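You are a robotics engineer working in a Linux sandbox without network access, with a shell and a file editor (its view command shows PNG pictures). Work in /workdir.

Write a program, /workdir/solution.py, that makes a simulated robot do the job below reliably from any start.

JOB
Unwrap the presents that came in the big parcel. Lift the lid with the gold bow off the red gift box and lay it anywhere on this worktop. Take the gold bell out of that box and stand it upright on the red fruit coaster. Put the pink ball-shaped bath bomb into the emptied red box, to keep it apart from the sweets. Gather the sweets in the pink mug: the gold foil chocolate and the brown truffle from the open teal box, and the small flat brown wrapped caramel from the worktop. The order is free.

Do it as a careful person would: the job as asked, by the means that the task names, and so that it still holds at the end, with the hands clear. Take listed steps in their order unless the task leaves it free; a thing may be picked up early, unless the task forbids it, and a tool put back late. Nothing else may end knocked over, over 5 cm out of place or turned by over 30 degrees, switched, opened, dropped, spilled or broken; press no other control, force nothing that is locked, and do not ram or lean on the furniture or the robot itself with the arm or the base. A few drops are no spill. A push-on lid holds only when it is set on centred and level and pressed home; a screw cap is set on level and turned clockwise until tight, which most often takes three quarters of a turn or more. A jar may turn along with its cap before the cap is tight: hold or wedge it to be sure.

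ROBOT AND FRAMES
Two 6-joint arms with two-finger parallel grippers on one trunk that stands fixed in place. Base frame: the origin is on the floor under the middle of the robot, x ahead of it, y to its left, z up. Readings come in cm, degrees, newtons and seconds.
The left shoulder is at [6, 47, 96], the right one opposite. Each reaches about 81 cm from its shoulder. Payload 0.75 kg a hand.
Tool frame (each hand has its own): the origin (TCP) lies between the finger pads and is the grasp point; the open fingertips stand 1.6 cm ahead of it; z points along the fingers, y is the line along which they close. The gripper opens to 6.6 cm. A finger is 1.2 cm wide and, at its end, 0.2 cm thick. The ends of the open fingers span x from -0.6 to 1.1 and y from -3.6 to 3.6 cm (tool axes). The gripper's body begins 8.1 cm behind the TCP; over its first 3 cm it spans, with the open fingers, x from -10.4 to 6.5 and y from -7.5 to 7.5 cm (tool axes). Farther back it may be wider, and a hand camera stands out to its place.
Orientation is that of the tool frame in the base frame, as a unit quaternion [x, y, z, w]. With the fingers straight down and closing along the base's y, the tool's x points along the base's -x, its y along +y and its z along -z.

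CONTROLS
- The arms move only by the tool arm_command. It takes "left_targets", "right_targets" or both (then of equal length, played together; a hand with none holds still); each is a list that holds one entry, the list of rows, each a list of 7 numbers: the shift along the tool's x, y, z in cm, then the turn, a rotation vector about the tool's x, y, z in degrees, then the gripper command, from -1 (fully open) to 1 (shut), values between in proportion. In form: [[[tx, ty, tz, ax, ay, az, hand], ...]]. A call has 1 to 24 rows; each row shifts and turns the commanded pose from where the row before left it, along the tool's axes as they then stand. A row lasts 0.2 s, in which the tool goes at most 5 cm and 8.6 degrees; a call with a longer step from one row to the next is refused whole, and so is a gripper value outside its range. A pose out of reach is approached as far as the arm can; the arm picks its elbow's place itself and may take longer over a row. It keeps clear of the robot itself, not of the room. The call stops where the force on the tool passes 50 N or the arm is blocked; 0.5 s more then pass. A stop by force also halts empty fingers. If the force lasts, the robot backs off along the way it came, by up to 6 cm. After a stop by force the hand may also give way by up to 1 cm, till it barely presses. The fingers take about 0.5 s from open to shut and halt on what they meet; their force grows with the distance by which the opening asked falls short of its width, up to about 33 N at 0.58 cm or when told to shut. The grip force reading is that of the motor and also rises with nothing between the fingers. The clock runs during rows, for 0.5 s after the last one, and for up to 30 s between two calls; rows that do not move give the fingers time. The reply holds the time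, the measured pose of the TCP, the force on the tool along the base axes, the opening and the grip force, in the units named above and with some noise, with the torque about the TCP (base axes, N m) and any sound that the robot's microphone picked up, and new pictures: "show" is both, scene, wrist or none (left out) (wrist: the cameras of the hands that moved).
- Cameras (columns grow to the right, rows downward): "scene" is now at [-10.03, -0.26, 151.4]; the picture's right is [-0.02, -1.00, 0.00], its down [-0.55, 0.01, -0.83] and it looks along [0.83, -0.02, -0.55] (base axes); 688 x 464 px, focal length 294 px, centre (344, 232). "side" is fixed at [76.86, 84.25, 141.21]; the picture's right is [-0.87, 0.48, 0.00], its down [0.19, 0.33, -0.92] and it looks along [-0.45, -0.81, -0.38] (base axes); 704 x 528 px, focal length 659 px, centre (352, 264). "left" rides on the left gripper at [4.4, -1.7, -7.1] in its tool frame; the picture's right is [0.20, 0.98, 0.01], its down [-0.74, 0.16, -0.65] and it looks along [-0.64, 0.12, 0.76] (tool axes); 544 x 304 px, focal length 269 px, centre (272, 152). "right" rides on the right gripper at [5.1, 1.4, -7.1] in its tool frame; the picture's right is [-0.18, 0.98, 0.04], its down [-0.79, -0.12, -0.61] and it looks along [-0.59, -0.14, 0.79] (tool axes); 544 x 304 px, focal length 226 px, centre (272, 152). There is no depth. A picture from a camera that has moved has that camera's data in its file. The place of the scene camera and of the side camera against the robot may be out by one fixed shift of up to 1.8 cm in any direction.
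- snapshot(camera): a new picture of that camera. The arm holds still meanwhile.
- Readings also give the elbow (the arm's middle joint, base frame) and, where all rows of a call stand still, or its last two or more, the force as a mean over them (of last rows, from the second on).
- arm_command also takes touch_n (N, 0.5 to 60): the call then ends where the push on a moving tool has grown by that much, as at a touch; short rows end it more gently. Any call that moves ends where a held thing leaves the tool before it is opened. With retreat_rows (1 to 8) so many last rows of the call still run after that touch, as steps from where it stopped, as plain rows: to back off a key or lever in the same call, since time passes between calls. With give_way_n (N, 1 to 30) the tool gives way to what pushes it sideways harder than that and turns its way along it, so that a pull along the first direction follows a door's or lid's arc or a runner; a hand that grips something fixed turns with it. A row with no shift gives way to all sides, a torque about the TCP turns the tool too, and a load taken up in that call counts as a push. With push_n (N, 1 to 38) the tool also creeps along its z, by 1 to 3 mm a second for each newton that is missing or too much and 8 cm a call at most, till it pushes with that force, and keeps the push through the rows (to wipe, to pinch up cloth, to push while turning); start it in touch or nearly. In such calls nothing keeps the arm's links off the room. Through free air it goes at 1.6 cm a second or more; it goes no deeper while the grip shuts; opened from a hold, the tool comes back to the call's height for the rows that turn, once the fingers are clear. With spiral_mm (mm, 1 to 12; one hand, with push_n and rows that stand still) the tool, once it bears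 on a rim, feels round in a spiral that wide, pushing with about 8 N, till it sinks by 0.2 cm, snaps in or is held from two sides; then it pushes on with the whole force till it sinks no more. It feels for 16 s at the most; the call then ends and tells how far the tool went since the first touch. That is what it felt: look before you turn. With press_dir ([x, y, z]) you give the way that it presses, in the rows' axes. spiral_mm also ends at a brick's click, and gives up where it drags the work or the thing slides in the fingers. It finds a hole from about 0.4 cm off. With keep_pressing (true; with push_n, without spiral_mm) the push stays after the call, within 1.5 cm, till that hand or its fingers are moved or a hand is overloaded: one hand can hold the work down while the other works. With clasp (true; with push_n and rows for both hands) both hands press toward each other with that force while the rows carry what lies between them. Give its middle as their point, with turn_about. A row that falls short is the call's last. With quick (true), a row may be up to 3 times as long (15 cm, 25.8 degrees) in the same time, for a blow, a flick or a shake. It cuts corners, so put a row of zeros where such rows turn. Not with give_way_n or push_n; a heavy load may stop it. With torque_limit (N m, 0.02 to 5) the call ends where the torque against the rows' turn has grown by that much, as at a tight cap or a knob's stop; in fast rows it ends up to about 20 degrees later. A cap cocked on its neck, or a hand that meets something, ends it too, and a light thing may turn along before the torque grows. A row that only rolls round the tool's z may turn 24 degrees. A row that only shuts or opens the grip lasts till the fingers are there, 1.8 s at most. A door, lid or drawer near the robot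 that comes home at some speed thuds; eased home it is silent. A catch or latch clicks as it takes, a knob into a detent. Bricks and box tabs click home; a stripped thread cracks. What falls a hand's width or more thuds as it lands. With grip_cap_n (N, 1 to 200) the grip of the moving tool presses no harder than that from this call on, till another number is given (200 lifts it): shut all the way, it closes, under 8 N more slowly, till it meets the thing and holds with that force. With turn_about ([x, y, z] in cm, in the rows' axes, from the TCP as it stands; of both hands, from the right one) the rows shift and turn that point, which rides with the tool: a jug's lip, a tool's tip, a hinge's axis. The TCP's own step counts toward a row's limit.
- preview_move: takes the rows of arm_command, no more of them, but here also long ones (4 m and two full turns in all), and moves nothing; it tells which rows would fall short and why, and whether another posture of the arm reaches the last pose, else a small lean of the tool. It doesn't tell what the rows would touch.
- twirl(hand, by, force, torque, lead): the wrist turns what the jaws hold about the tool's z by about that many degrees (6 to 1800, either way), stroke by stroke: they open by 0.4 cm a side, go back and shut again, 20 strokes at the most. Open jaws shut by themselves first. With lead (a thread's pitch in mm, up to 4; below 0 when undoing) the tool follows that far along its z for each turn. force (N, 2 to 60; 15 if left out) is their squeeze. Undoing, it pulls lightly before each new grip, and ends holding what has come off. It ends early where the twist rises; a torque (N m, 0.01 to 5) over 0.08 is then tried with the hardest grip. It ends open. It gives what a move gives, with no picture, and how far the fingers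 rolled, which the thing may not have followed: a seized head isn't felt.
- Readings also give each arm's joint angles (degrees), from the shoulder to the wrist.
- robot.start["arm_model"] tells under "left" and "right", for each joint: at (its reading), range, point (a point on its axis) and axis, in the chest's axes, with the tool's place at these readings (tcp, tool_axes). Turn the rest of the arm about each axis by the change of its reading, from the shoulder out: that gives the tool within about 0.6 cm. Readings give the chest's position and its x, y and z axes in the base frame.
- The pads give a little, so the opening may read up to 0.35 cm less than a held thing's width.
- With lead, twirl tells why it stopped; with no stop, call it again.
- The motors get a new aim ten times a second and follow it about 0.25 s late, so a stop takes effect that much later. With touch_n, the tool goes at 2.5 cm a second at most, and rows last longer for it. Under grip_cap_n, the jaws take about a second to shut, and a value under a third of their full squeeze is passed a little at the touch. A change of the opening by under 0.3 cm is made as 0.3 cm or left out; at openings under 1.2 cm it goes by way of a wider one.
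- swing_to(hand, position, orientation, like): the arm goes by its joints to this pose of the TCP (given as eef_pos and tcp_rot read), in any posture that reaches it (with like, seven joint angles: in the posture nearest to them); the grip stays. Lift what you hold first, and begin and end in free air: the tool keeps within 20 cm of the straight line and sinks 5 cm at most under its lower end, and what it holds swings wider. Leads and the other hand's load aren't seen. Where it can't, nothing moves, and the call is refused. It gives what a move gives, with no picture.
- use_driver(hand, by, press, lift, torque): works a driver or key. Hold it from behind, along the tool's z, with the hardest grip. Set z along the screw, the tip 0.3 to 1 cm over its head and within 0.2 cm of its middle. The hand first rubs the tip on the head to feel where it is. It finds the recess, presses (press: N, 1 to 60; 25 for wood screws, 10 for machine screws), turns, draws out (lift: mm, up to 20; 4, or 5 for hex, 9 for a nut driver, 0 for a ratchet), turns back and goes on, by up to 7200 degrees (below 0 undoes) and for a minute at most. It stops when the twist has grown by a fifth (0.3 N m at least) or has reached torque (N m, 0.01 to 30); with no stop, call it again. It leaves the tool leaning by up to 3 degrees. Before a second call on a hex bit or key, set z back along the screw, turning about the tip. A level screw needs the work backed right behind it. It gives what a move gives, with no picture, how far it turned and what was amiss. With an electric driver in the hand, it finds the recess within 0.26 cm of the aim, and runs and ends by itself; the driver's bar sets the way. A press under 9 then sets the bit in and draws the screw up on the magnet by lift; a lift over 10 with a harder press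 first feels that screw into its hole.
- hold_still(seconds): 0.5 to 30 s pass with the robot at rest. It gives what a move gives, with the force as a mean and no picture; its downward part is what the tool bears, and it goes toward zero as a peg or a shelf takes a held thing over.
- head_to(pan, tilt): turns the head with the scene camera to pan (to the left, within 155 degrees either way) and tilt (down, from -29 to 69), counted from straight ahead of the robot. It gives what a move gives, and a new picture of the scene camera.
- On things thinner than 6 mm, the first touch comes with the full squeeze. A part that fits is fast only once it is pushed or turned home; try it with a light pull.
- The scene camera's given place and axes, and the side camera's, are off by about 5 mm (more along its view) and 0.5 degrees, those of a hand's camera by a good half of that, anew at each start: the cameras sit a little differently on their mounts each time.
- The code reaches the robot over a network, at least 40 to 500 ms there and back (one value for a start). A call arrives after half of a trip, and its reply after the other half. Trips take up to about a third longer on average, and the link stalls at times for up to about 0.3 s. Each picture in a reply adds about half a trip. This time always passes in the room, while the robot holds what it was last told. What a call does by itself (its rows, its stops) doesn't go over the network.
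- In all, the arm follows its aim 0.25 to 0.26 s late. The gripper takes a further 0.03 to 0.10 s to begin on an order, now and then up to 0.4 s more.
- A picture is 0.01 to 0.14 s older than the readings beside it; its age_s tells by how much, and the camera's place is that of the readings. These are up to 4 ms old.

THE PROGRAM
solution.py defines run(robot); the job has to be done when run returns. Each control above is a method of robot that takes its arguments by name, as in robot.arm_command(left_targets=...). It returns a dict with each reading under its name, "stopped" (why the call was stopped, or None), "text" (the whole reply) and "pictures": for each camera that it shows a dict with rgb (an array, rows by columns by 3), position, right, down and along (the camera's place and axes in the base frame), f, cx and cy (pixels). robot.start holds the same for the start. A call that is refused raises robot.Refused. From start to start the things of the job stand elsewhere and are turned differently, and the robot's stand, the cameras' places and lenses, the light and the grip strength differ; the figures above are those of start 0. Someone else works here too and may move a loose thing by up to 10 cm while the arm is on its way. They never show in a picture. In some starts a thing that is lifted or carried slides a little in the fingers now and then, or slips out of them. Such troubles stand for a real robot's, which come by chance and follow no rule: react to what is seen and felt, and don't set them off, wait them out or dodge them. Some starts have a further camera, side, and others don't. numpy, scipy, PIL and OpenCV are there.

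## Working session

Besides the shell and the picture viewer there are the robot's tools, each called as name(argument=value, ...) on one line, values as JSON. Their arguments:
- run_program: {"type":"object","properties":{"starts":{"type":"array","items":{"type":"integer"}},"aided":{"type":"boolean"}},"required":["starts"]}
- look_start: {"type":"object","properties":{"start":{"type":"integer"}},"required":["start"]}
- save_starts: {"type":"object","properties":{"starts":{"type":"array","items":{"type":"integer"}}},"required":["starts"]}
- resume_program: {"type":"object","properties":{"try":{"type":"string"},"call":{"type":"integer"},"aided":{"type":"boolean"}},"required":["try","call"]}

Start 0 reads:
clock: 0.0
left_eef_pos: [30.07, 46.98, 119.56]
left_tcp_rot: [-0.001, 1.0, 0.001, -0.004]
left_force: [0.1, 0.2, -0.6]
left_ft_torque: [-0.02, 0.01, 0.01]
left_finger_gap: 6.59
left_grasp_force: 0.1
left_joint angles: [0.1, -16.4, 0.0, 80.6, -0.1, 116.3, 0.1]
left_elbow: [3.21, 46.99, 126.51]
right_eef_pos: [25.81, -13.3, 119.8]
right_tcp_rot: [0.0, 1.0, -0.004, -0.003]
right_force: [-0.1, 1.5, 0.1]
right_ft_torque: [-0.08, 0.03, 0.01]
right_finger_gap: 6.59
right_grasp_force: 0.1
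right_joint angles: [59.6, 17.0, 0.0, 38.9, 0.0, 124.7, 59.5]
right_elbow: [13.28, -34.51, 123.0]
chest position: [-0.0, -0.0, 95.98]
chest axes: [[1.0, 0.0, 0.0], [0.0, 1.0, 0.0], [0.0, 0.0, 1.0]]
head pan, tilt: [-1.4, 33.6]
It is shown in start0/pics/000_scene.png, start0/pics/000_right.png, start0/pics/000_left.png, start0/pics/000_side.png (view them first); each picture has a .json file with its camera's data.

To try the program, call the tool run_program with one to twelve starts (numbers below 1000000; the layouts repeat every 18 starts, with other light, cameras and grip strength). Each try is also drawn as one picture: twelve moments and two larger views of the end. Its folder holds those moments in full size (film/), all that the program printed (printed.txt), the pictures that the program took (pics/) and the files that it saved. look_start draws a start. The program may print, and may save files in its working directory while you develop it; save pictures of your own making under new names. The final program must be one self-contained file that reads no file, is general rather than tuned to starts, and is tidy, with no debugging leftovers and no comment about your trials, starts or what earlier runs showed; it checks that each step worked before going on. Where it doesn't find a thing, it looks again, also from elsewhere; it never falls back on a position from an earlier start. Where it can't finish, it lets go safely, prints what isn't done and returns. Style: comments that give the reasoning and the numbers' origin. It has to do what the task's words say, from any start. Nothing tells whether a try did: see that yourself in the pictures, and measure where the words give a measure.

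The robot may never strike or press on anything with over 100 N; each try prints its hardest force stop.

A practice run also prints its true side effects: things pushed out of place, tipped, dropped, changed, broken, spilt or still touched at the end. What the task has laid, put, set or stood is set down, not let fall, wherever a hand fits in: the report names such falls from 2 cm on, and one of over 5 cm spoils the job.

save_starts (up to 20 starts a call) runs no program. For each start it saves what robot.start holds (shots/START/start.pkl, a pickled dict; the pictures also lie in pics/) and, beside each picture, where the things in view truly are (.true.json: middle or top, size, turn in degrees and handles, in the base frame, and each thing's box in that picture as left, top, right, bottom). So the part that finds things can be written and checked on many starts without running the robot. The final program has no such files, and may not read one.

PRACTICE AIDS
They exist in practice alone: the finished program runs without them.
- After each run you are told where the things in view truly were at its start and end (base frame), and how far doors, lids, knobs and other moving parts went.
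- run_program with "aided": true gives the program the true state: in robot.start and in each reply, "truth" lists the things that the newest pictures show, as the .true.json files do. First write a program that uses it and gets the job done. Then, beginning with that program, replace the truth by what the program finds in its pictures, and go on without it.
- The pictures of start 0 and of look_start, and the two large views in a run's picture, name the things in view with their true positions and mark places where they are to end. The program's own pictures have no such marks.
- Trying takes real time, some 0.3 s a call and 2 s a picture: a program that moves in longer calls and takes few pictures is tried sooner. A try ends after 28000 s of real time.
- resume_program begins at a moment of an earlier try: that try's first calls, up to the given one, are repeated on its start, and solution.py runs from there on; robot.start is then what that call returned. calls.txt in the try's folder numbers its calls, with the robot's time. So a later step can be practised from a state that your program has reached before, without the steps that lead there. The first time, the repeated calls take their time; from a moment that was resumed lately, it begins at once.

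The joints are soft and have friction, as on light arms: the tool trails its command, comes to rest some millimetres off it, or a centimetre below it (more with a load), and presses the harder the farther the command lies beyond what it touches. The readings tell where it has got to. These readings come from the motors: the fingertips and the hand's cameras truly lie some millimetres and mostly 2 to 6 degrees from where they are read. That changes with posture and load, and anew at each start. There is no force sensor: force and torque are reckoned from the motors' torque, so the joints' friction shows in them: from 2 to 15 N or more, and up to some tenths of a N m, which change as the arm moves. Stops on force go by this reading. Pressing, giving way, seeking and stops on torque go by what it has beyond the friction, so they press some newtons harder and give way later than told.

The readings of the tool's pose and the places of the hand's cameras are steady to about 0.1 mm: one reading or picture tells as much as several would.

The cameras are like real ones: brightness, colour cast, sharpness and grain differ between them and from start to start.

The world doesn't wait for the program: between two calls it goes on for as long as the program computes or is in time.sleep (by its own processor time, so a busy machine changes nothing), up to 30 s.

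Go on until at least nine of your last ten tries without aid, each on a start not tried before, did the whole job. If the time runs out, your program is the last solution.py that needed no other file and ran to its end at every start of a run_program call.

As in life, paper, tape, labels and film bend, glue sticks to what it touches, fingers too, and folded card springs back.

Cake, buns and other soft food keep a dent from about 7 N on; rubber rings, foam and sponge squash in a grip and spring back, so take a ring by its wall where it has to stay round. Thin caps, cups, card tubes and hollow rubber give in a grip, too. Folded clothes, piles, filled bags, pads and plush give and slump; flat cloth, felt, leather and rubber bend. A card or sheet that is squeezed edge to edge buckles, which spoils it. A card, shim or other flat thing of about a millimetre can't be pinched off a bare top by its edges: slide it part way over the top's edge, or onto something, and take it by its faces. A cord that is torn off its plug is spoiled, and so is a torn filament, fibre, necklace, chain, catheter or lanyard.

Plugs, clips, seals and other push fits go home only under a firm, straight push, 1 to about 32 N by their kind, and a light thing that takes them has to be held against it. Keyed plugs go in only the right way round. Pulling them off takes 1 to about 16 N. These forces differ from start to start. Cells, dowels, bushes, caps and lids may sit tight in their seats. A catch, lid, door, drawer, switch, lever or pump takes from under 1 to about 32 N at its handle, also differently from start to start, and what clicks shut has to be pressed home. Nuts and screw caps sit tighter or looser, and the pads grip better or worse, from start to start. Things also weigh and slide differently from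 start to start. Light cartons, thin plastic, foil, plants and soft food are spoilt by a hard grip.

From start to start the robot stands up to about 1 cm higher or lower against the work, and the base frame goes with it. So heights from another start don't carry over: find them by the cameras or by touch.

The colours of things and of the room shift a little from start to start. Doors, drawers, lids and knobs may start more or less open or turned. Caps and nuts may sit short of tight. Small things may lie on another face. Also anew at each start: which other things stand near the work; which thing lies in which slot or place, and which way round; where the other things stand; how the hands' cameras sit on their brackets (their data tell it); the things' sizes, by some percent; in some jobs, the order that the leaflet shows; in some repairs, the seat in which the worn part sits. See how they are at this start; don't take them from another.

```bash
cd /workdir; ls -laR . | head -50; cat start0/pics/*.json; nproc; python3 -c "import cv2, scipy, numpy; print(cv2.__version__, scipy.__version__, numpy.__version__)"; pip list 2>/dev/null
```

```text
.:
total 16
drwxr-xr-x  4 agent agent 4096 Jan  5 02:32 .
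drwxr-xr-x 22 root  root  4096 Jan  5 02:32 ..
drwxr-xr-x  2 agent agent 4096 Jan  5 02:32 pics
drwxr-xr-x  3 agent agent 4096 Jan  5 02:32 start0

./pics:
total 8
drwxr-xr-x 2 agent agent 4096 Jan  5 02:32 .
drwxr-xr-x 4 agent agent 4096 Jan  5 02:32 ..

./start0:
total 12
drwxr-xr-x 3 agent agent 4096 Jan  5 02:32 .
drwxr-xr-x 4 agent agent 4096 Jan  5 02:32 ..
drwxr-xr-x 2 agent agent 4096 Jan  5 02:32 pics

./start0/pics:
total 1504
drwxr-xr-x 2 agent agent   4096 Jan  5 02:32 .
drwxr-xr-x 3 agent agent   4096 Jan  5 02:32 ..
-rw-r--r-- 1 agent agent    194 Jan  1  1970 000_left.json
-rw-r--r-- 1 agent agent 233592 Jan  1  1970 000_left.png
-rw-r--r-- 1 agent agent    196 Jan  1  1970 000_right.json
-rw-r--r-- 1 agent agent 264173 Jan  1  1970 000_right.png
-rw-r--r-- 1 agent agent    197 Jan  1  1970 000_scene.json
-rw-r--r-- 1 agent agent 442039 Jan  1  1970 000_scene.png
-rw-r--r-- 1 agent agent    195 Jan  1  1970 000_side.json
-rw-r--r-- 1 agent agent 567274 Jan  1  1970 000_side.png
{"position": [25.62, 45.14, 126.71], "right": [-0.2, 0.9798, -0.0095], "down": [0.7479, 0.1589, 0.6445], "along": [0.6329, 0.1218, -0.7646], "f": 268.8, "cx": 272.0, "cy": 152.0, "age_s": 0.027}{"position": [20.68, -11.84, 126.91], "right": [0.178, 0.9827, -0.0523], "down": [0.7883, -0.1106, 0.6052], "along": [0.589, -0.149, -0.7943], "f": 225.8, "cx": 272.0, "cy": 152.0, "age_s": 0.031}{"position": [-10.03, -0.26, 151.4], "right": [-0.0249, -0.9997, 0.0], "down": [-0.5535, 0.0138, -0.8327], "along": [0.8324, -0.0208, -0.5537], "f": 293.8, "cx": 344.0, "cy": 232.0, "age_s": 0.024}{"position": [76.86, 84.25, 141.21], "right": [-0.8747, 0.4847, 0.0], "down": [0.1856, 0.3349, -0.9238], "along": [-0.4478, -0.808, -0.3829], "f": 659.1, "cx": 352.0, "cy": 264.0, "age_s": 0.016}2
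4.12.0 1.16.1 2.3.5
```

View /workdir/start0/pics/000_scene.png

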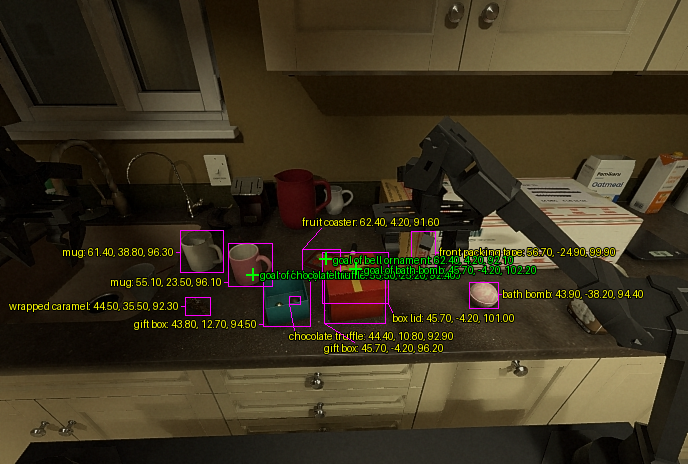

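View /workdir/start0/pics/000_right.png

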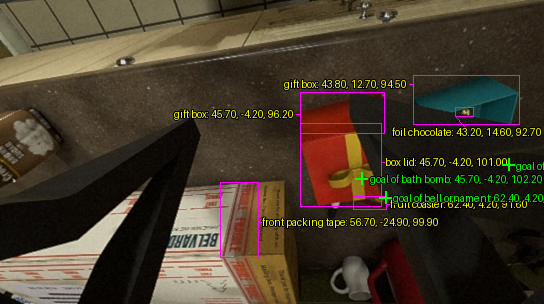

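View /workdir/start0/pics/000_left.png

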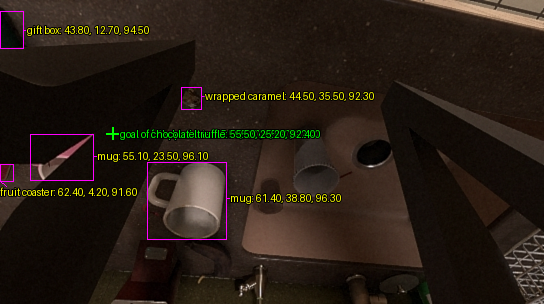

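View /workdir/start0/pics/000_side.png

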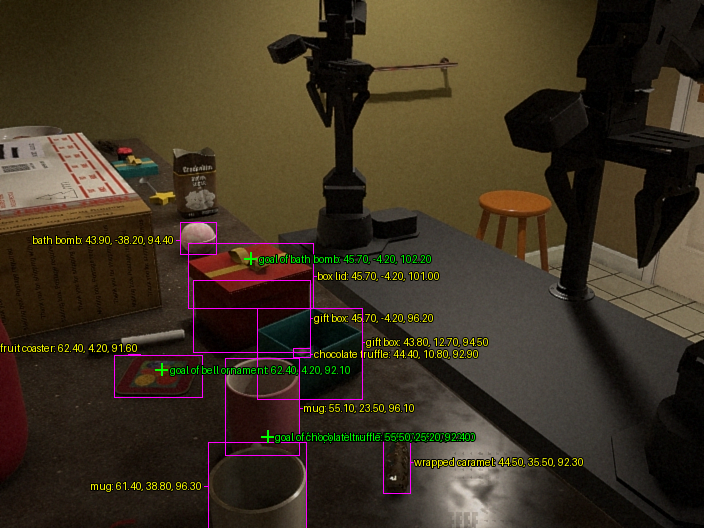

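save_starts(starts=[0,1,2,3,4,5,6,7,8,9,10,11,12,13,14,15,16,17])

```text
shots/0: start.pkl, pics/000_scene.true.json, pics/000_right.true.json, pics/000_left.true.json, pics/000_side.true.json
shots/1: start.pkl, pics/000_scene.true.json, pics/000_right.true.json, pics/000_left.true.json, pics/000_side.true.json
shots/2: start.pkl, pics/000_scene.true.json, pics/000_right.true.json, pics/000_left.true.json, pics/000_side.true.json
shots/3: start.pkl, pics/000_scene.true.json, pics/000_right.true.json, pics/000_left.true.json, pics/000_side.true.json
shots/4: start.pkl, 
shots/5: start.pkl, pics/000_scene.true.json, pics/000_right.true.json, pics/000_left.true.json, pics/000_side.true.json
shots/6: start.pkl, pics/000_scene.true.json, pics/000_right.true.json, pics/000_left.true.json, pics/000_side.true.json
shots/7: start.pkl, pics/000_scene.true.json, pics/000_right.true.json, pics/000_left.true.json, pics/000_side.true.json
shots/8: start.pkl, pics/000_scene.true.json, pics/000_right.true.json, pics/000_left.true.json, pics/000_side.true.json
shots/9: start.pkl, pics/000_scene.true.json, pics/000_right.true.json, pics/000_left.true.json, pics/000_side.true.json
shots/10: start.pkl, 
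shots/11: start.pkl, pics/000_scene.true.json, pics/000_right.true.json, pics/000_left.true.json, pics/000_side.true.json
shots/12: start.pkl, pics/000_scene.true.json, pics/000_right.true.json, pics/000_left.true.json, pics/000_side.true.json
shots/13: start.pkl, 
shots/14: start.pkl, pics/000_scene.true.json, pics/000_right.true.json, pics/000_left.true.json, pics/000_side.true.json
shots/15: start.pkl, pics/000_scene.true.json, pics/000_right.true.json, pics/000_left.true.json, pics/000_side.true.json
shots/16: start.pkl, pics/000_scene.true.json, pics/000_right.true.json, pics/000_left.true.json, pics/000_side.true.json
shots/17: start.pkl, pics/000_scene.true.json, pics/000_right.true.json, pics/000_left.true.json, pics/000_side.true.json
```

```bash
cd /workdir; ls shots/0/pics shots/4 shots/4/pics; cat shots/0/pics/*.true.json; python3 -c "
import pickle
d=pickle.load(open('shots/0/start.pkl','rb'))
for k,v in d.items():
    if k=='pictures':
        for c,p in v.items(): print(c,{a:(b if a!='rgb' else b.shape) for a,b in p.items()})
    else: print(k,v)
"
```

```text
shots/0/pics:
000_left.json
000_left.png
000_left.true.json
000_right.json
000_right.png
000_right.true.json
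000_scene.json
000_scene.png
000_scene.true.json
000_side.json
000_side.png
000_side.true.json

shots/4:
pics
start.pkl

shots/4/pics:
000_left.json
000_left.png
000_right.json
000_right.png
000_scene.json
000_scene.png
000_side.json
000_side.png
{"time_s": 0.0, "things": [{"name": "box lid", "centre": [45.7, -4.2, 101.0], "size": [13.8, 13.8, 4.2], "yaw": -82.0, "tilt": 0, "foot_top_z": [98.9, 103.1]}, {"name": "fruit coaster", "centre": [62.4, 4.2, 91.6], "size": [9.8, 9.8, 0.4], "yaw": 60.0, "tilt": 0, "foot_top_z": [91.4, 91.8], "box": [0, 164, 13, 181]}, {"name": "wrapped caramel", "centre": [44.5, 35.5, 92.3], "size": [4.2, 9.4, 1.9], "yaw": 161.0, "tilt": 0, "foot_top_z": [91.4, 93.3], "box": [181, 87, 201, 109]}, {"name": "mug", "centre": [55.1, 23.5, 96.1], "size": [11.6, 7.8, 9.5], "yaw": -103.0, "tilt": 0, "foot_top_z": [91.4, 100.9], "handles": [[53.9, 18.3, 96.9]], "box": [30, 134, 93, 180]}, {"name": "foil chocolate", "centre": [43.2, 14.6, 92.7], "size": [2.3, 2.4, 1.8], "yaw": -76.0, "tilt": 0, "foot_top_z": [91.8, 93.5]}, {"name": "chocolate truffle", "centre": [44.4, 10.8, 92.9], "size": [3.1, 3.1, 2.2], "yaw": -76.0, "tilt": 0, "foot_top_z": [91.8, 94.0]}, {"name": "bath bomb", "centre": [43.9, -38.2, 94.4], "size": [6.6, 6.7, 6.0], "yaw": 148.0, "tilt": 0, "foot_top_z": [91.4, 97.4]}, {"name": "gift box", "centre": [45.7, -4.2, 96.2], "size": [13.1, 13.1, 9.7], "yaw": -82.0, "tilt": 0, "foot_top_z": [91.4, 101.1]}, {"name": "front packing tape", "centre": [56.7, -24.9, 99.9], "size": [4.8, 16.9, 0.0], "yaw": -90.0, "tilt": 90, "foot_top_z": [91.5, 108.3]}, {"name": "mug", "centre": [61.4, 38.8, 96.3], "size": [12.1, 8.2, 9.8], "yaw": -110.0, "tilt": 0, "foot_top_z": [91.4, 101.2], "handles": [[59.6, 33.7, 97.0]], "box": [147, 162, 226, 239]}, {"name":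 "gift box", "centre": [43.8, 12.7, 94.5], "size": [10.1, 10.1, 6.2], "yaw": -76.0, "tilt": 0, "foot_top_z": [91.4, 97.6], "box": [0, 11, 23, 48]}]}{"time_s": 0.0, "things": [{"name": "box lid", "centre": [45.7, -4.2, 101.0], "size": [13.8, 13.8, 4.2], "yaw": -82.0, "tilt": 0, "foot_top_z": [98.9, 103.1], "box": [300, 123, 381, 206]}, {"name": "fruit coaster", "centre": [62.4, 4.2, 91.6], "size": [9.8, 9.8, 0.4], "yaw": 60.0, "tilt": 0, "foot_top_z": [91.4, 91.8], "box": [353, 196, 386, 209]}, {"name": "wrapped caramel", "centre": [44.5, 35.5, 92.3], "size": [4.2, 9.4, 1.9], "yaw": 161.0, "tilt": 0, "foot_top_z": [91.4, 93.3]}, {"name": "mug", "centre": [55.1, 23.5, 96.1], "size": [11.6, 7.8, 9.5], "yaw": -103.0, "tilt": 0, "foot_top_z": [91.4, 100.9], "handles": [[53.9, 18.3, 96.9]]}, {"name": "foil chocolate", "centre": [43.2, 14.6, 92.7], "size": [2.3, 2.4, 1.8], "yaw": -76.0, "tilt": 0, "foot_top_z": [91.8, 93.5], "box": [455, 107, 473, 116]}, {"name": "chocolate truffle", "centre": [44.4, 10.8, 92.9], "size": [3.1, 3.1, 2.2], "yaw": -76.0, "tilt": 0, "foot_top_z": [91.8, 94.0]}, {"name": "bath bomb", "centre": [43.9, -38.2, 94.4], "size": [6.6, 6.7, 6.0], "yaw": 148.0, "tilt": 0, "foot_top_z": [91.4, 97.4]}, {"name": "gift box", "centre": [45.7, -4.2, 96.2], "size": [13.1, 13.1, 9.7], "yaw": -82.0, "tilt": 0, "foot_top_z": [91.4, 101.1], "box": [300, 92, 384, 133]}, {"name": "front packing tape", "centre": [56.7, -24.9, 99.9], "size": [4.8, 16.9, 0.0], "yaw": -90.0, "tilt": 90, "foot_top_z": [91.5, 108.3], "box": [220, 182, 258, 257]}, {"name": "mug", "centre": [61.4, 38.8, 96.3], "size": [12.1, 8.2, 9.8], "yaw": -110.0, "tilt": 0, "foot_top_z": [91.4, 101.2], "handles": [[59.6, 33.7, 97.0]]}, {"name": "gift box", "centre": [43.8, 12.7, 94.5], "size": [10.1, 10.1, 6.2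], "yaw": -76.0, "tilt": 0, "foot_top_z": [91.4, 97.6], "box": [413, 75, 519, 124]}]}{"time_s": 0.0, "things": [{"name": "box lid", "centre": [45.7, -4.2, 101.0], "size": [13.8, 13.8, 4.2], "yaw": -82.0, "tilt": 0, "foot_top_z": [98.9, 103.1], "box": [322, 252, 388, 303]}, {"name": "fruit coaster", "centre": [62.4, 4.2, 91.6], "size": [9.8, 9.8, 0.4], "yaw": 60.0, "tilt": 0, "foot_top_z": [91.4, 91.8], "box": [302, 249, 340, 274]}, {"name": "wrapped caramel", "centre": [44.5, 35.5, 92.3], "size": [4.2, 9.4, 1.9], "yaw": 161.0, "tilt": 0, "foot_top_z": [91.4, 93.3], "box": [185, 297, 210, 315]}, {"name": "mug", "centre": [55.1, 23.5, 96.1], "size": [11.6, 7.8, 9.5], "yaw": -103.0, "tilt": 0, "foot_top_z": [91.4, 100.9], "handles": [[53.9, 18.3, 96.9]], "box": [228, 243, 272, 286]}, {"name": "foil chocolate", "centre": [43.2, 14.6, 92.7], "size": [2.3, 2.4, 1.8], "yaw": -76.0, "tilt": 0, "foot_top_z": [91.8, 93.5]}, {"name": "chocolate truffle", "centre": [44.4, 10.8, 92.9], "size": [3.1, 3.1, 2.2], "yaw": -76.0, "tilt": 0, "foot_top_z": [91.8, 94.0], "box": [289, 296, 300, 304]}, {"name": "bath bomb", "centre": [43.9, -38.2, 94.4], "size": [6.6, 6.7, 6.0], "yaw": 148.0, "tilt": 0, "foot_top_z": [91.4, 97.4], "box": [469, 282, 498, 308]}, {"name": "gift box", "centre": [45.7, -4.2, 96.2], "size": [13.1, 13.1, 9.7], "yaw": -82.0, "tilt": 0, "foot_top_z": [91.4, 101.1], "box": [324, 277, 385, 323]}, {"name": "front packing tape", "centre": [56.7, -24.9, 99.9], "size": [4.8, 16.9, 0.0], "yaw": -90.0, "tilt": 90, "foot_top_z": [91.5, 108.3], "box": [411, 231, 435, 272]}, {"name": "mug", "centre": [61.4, 38.8, 96.3], "size": [12.1, 8.2, 9.8], "yaw": -110.0, "tilt": 0, "foot_top_z": [91.4, 101.2], "handles": [[59.6, 33.7, 97.0]], "box": [180, 230, 223, 272]}, {"name": "gift box",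 "centre": [43.8, 12.7, 94.5], "size": [10.1, 10.1, 6.2], "yaw": -76.0, "tilt": 0, "foot_top_z": [91.4, 97.6], "box": [263, 273, 310, 326]}]}{"time_s": 0.0, "things": [{"name": "box lid", "centre": [45.7, -4.2, 101.0], "size": [13.8, 13.8, 4.2], "yaw": -82.0, "tilt": 0, "foot_top_z": [98.9, 103.1], "box": [188, 243, 313, 308]}, {"name": "fruit coaster", "centre": [62.4, 4.2, 91.6], "size": [9.8, 9.8, 0.4], "yaw": 60.0, "tilt": 0, "foot_top_z": [91.4, 91.8], "box": [114, 355, 202, 397]}, {"name": "wrapped caramel", "centre": [44.5, 35.5, 92.3], "size": [4.2, 9.4, 1.9], "yaw": 161.0, "tilt": 0, "foot_top_z": [91.4, 93.3], "box": [383, 436, 410, 493]}, {"name": "mug", "centre": [55.1, 23.5, 96.1], "size": [11.6, 7.8, 9.5], "yaw": -103.0, "tilt": 0, "foot_top_z": [91.4, 100.9], "handles": [[53.9, 18.3, 96.9]], "box": [225, 358, 299, 455]}, {"name": "foil chocolate", "centre": [43.2, 14.6, 92.7], "size": [2.3, 2.4, 1.8], "yaw": -76.0, "tilt": 0, "foot_top_z": [91.8, 93.5]}, {"name": "chocolate truffle", "centre": [44.4, 10.8, 92.9], "size": [3.1, 3.1, 2.2], "yaw": -76.0, "tilt": 0, "foot_top_z": [91.8, 94.0], "box": [293, 348, 310, 357]}, {"name": "bath bomb", "centre": [43.9, -38.2, 94.4], "size": [6.6, 6.7, 6.0], "yaw": 148.0, "tilt": 0, "foot_top_z": [91.4, 97.4], "box": [180, 222, 216, 254]}, {"name": "gift box", "centre": [45.7, -4.2, 96.2], "size": [13.1, 13.1, 9.7], "yaw": -82.0, "tilt": 0, "foot_top_z": [91.4, 101.1], "box": [193, 280, 310, 352]}, {"name": "front packing tape", "centre": [56.7, -24.9, 99.9], "size": [4.8, 16.9, 0.0], "yaw": -90.0, "tilt": 90, "foot_top_z": [91.5, 108.3]}, {"name": "mug", "centre": [61.4, 38.8, 96.3], "size": [12.1, 8.2, 9.8], "yaw": -110.0, "tilt": 0, "foot_top_z": [91.4, 101.2], "handles": [[59.6, 33.7, 97.0]], "box": [208, 442, 306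, 528]}, {"name": "gift box", "centre": [43.8, 12.7, 94.5], "size": [10.1, 10.1, 6.2], "yaw": -76.0, "tilt": 0, "foot_top_z": [91.4, 97.6], "box": [257, 308, 362, 399]}]}stopped None
text clock: 0.0
left_eef_pos: [30.07, 46.98, 119.56]
left_tcp_rot: [-0.001, 1.0, 0.001, -0.004]
left_force: [0.1, 0.2, -0.6]
left_ft_torque: [-0.02, 0.01, 0.01]
left_finger_gap: 6.59
left_grasp_force: 0.1
left_joint angles: [0.1, -16.4, 0.0, 80.6, -0.1, 116.3, 0.1]
left_elbow: [3.21, 46.99, 126.51]
right_eef_pos: [25.81, -13.3, 119.8]
right_tcp_rot: [0.0, 1.0, -0.004, -0.003]
right_force: [-0.1, 1.5, 0.1]
right_ft_torque: [-0.08, 0.03, 0.01]
right_finger_gap: 6.59
right_grasp_force: 0.1
right_joint angles: [59.6, 17.0, 0.0, 38.9, 0.0, 124.7, 59.5]
right_elbow: [13.28, -34.51, 123.0]
chest position: [-0.0, -0.0, 95.98]
chest axes: [[1.0, 0.0, 0.0], [0.0, 1.0, 0.0], [0.0, 0.0, 1.0]]
head pan, tilt: [-1.4, 33.6]
clock 0.0
left_eef_pos [30.07, 46.98, 119.56]
left_tcp_rot [-0.001, 1.0, 0.001, -0.004]
left_force [0.1, 0.2, -0.6]
left_ft_torque [-0.02, 0.01, 0.01]
left_finger_gap 6.59
left_grasp_force 0.1
left_joint angles [0.1, -16.4, 0.0, 80.6, -0.1, 116.3, 0.1]
left_elbow [3.21, 46.99, 126.51]
right_eef_pos [25.81, -13.3, 119.8]
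right_tcp_rot [0.0, 1.0, -0.004, -0.003]
right_force [-0.1, 1.5, 0.1]
right_ft_torque [-0.08, 0.03, 0.01]
right_finger_gap 6.59
right_grasp_force 0.1
right_joint angles [59.6, 17.0, 0.0, 38.9, 0.0, 124.7, 59.5]
right_elbow [13.28, -34.51, 123.0]
chest position [-0.0, -0.0, 95.98]
chest axes [[1.0, 0.0, 0.0], [0.0, 1.0, 0.0], [0.0, 0.0, 1.0]]
head pan, tilt [-1.4, 33.6]
scene {'position': array([-10.03,  -0.26, 151.4 ]), 'right': array([-0.0249, -0.9997,  0.    ]), 'down': array([-0.5535,  0.0138, -0.8327]), 'along': array([ 0.8324, -0.0208, -0.5537]), 'f': 293.8, 'cx': 344.0, 'cy': 232.0, 'age_s': 0.024, 'rgb': (464, 688, 3)}
right {'position': array([ 20.68, -11.84, 126.91]), 'right': array([ 0.178 ,  0.9827, -0.0523]), 'down': array([ 0.7883, -0.1106,  0.6052]), 'along': array([ 0.589 , -0.149 , -0.7943]), 'f': 225.8, 'cx': 272.0, 'cy': 152.0, 'age_s': 0.031, 'rgb': (304, 544, 3)}
left {'position': array([ 25.62,  45.14, 126.71]), 'right': array([-0.2   ,  0.9798, -0.0095]), 'down': array([0.7479, 0.1589, 0.6445]), 'along': array([ 0.6329,  0.1218, -0.7646]), 'f': 268.8, 'cx': 272.0, 'cy': 152.0, 'age_s': 0.027, 'rgb': (304, 544, 3)}
side {'position': array([ 76.86,  84.25, 141.21]), 'right': array([-0.8747,  0.4847,  0.    ]), 'down': array([ 0.1856,  0.3349, -0.9238]), 'along': array([-0.4478, -0.808 , -0.3829]), 'f': 659.1, 'cx': 352.0, 'cy': 264.0, 'age_s': 0.016, 'rgb': (528, 704, 3)}
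arm_model {'left': {'at': [0.1, -16.43, 0.0, 80.65, -0.11, 116.3, 0.13], 'range': [[-175.0, 175.0], [-104.0, 70.0], [0.0, 0.0], [2.0, 178.0], [-175.0, 175.0], [-105.0, 126.0], [-175.0, 175.0]], 'point': [[6.0, 47.0, -4.8], [6.0, 47.0, 0.0], [6.0, 47.0, 0.0], [3.22, 47.0, 30.46], [21.23, 46.97, 39.16], [30.24, 46.96, 43.51], [30.14, 46.97, 33.04]], 'axis': [[0.0, 0.0, -1.0], [0.0018, 1.0, 0.0], [0.0, 0.0, 0.0], [0.0018, 1.0, 0.0], [-0.9004, 0.0016, -0.435], [0.001, 1.0, 0.0017], [0.0089, -0.0018, 1.0]], 'slides': [False, False, False, False, False, False, False], 'tcp': [30.07, 46.99, 23.54], 'tool_axes': [[-1.0, -0.0022, 0.0081], [-0.0021, 1.0, 0.0018], [-0.0081, 0.0018, -1.0]]}, 'right': {'at': [59.56, 16.99, 0.0, 38.87, 0.03, 124.7, 59.5], 'range': [[-175.0, 175.0], [-104.0, 70.0], [0.0, 0.0], [2.0, 178.0], [-175.0, 175.0], [-105.0, 126.0], [-175.0, 175.0]], 'point': [[6.0, -47.0, -4.81], [6.0, -47.0, 0.0], [6.0, -47.0, 0.0], [13.33, -34.53, 26.95], [21.71, -20.26, 38.17], [25.9, -13.12, 43.79], [25.85, -13.21, 33.31]], 'axis': [[0.0, 0.0, 1.0], [-0.8622, 0.5066, 0.0], [0.0, 0.0, 0.0], [-0.8622, 0.5066, 0.0], [0.4193, 0.7136, 0.5612], [-0.8623, 0.5063, 0.0004], [-0.0053, -0.0083, -1.0]], 'slides': [False, False, False, False, False, False, False], 'tcp': [25.81, -13.29, 23.81], 'tool_axes': [[-1.0, -0.0007, 0.0046], [-0.0007, 1.0, -0.0083], [-0.0045, -0.0083, -1.0]]}}
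```

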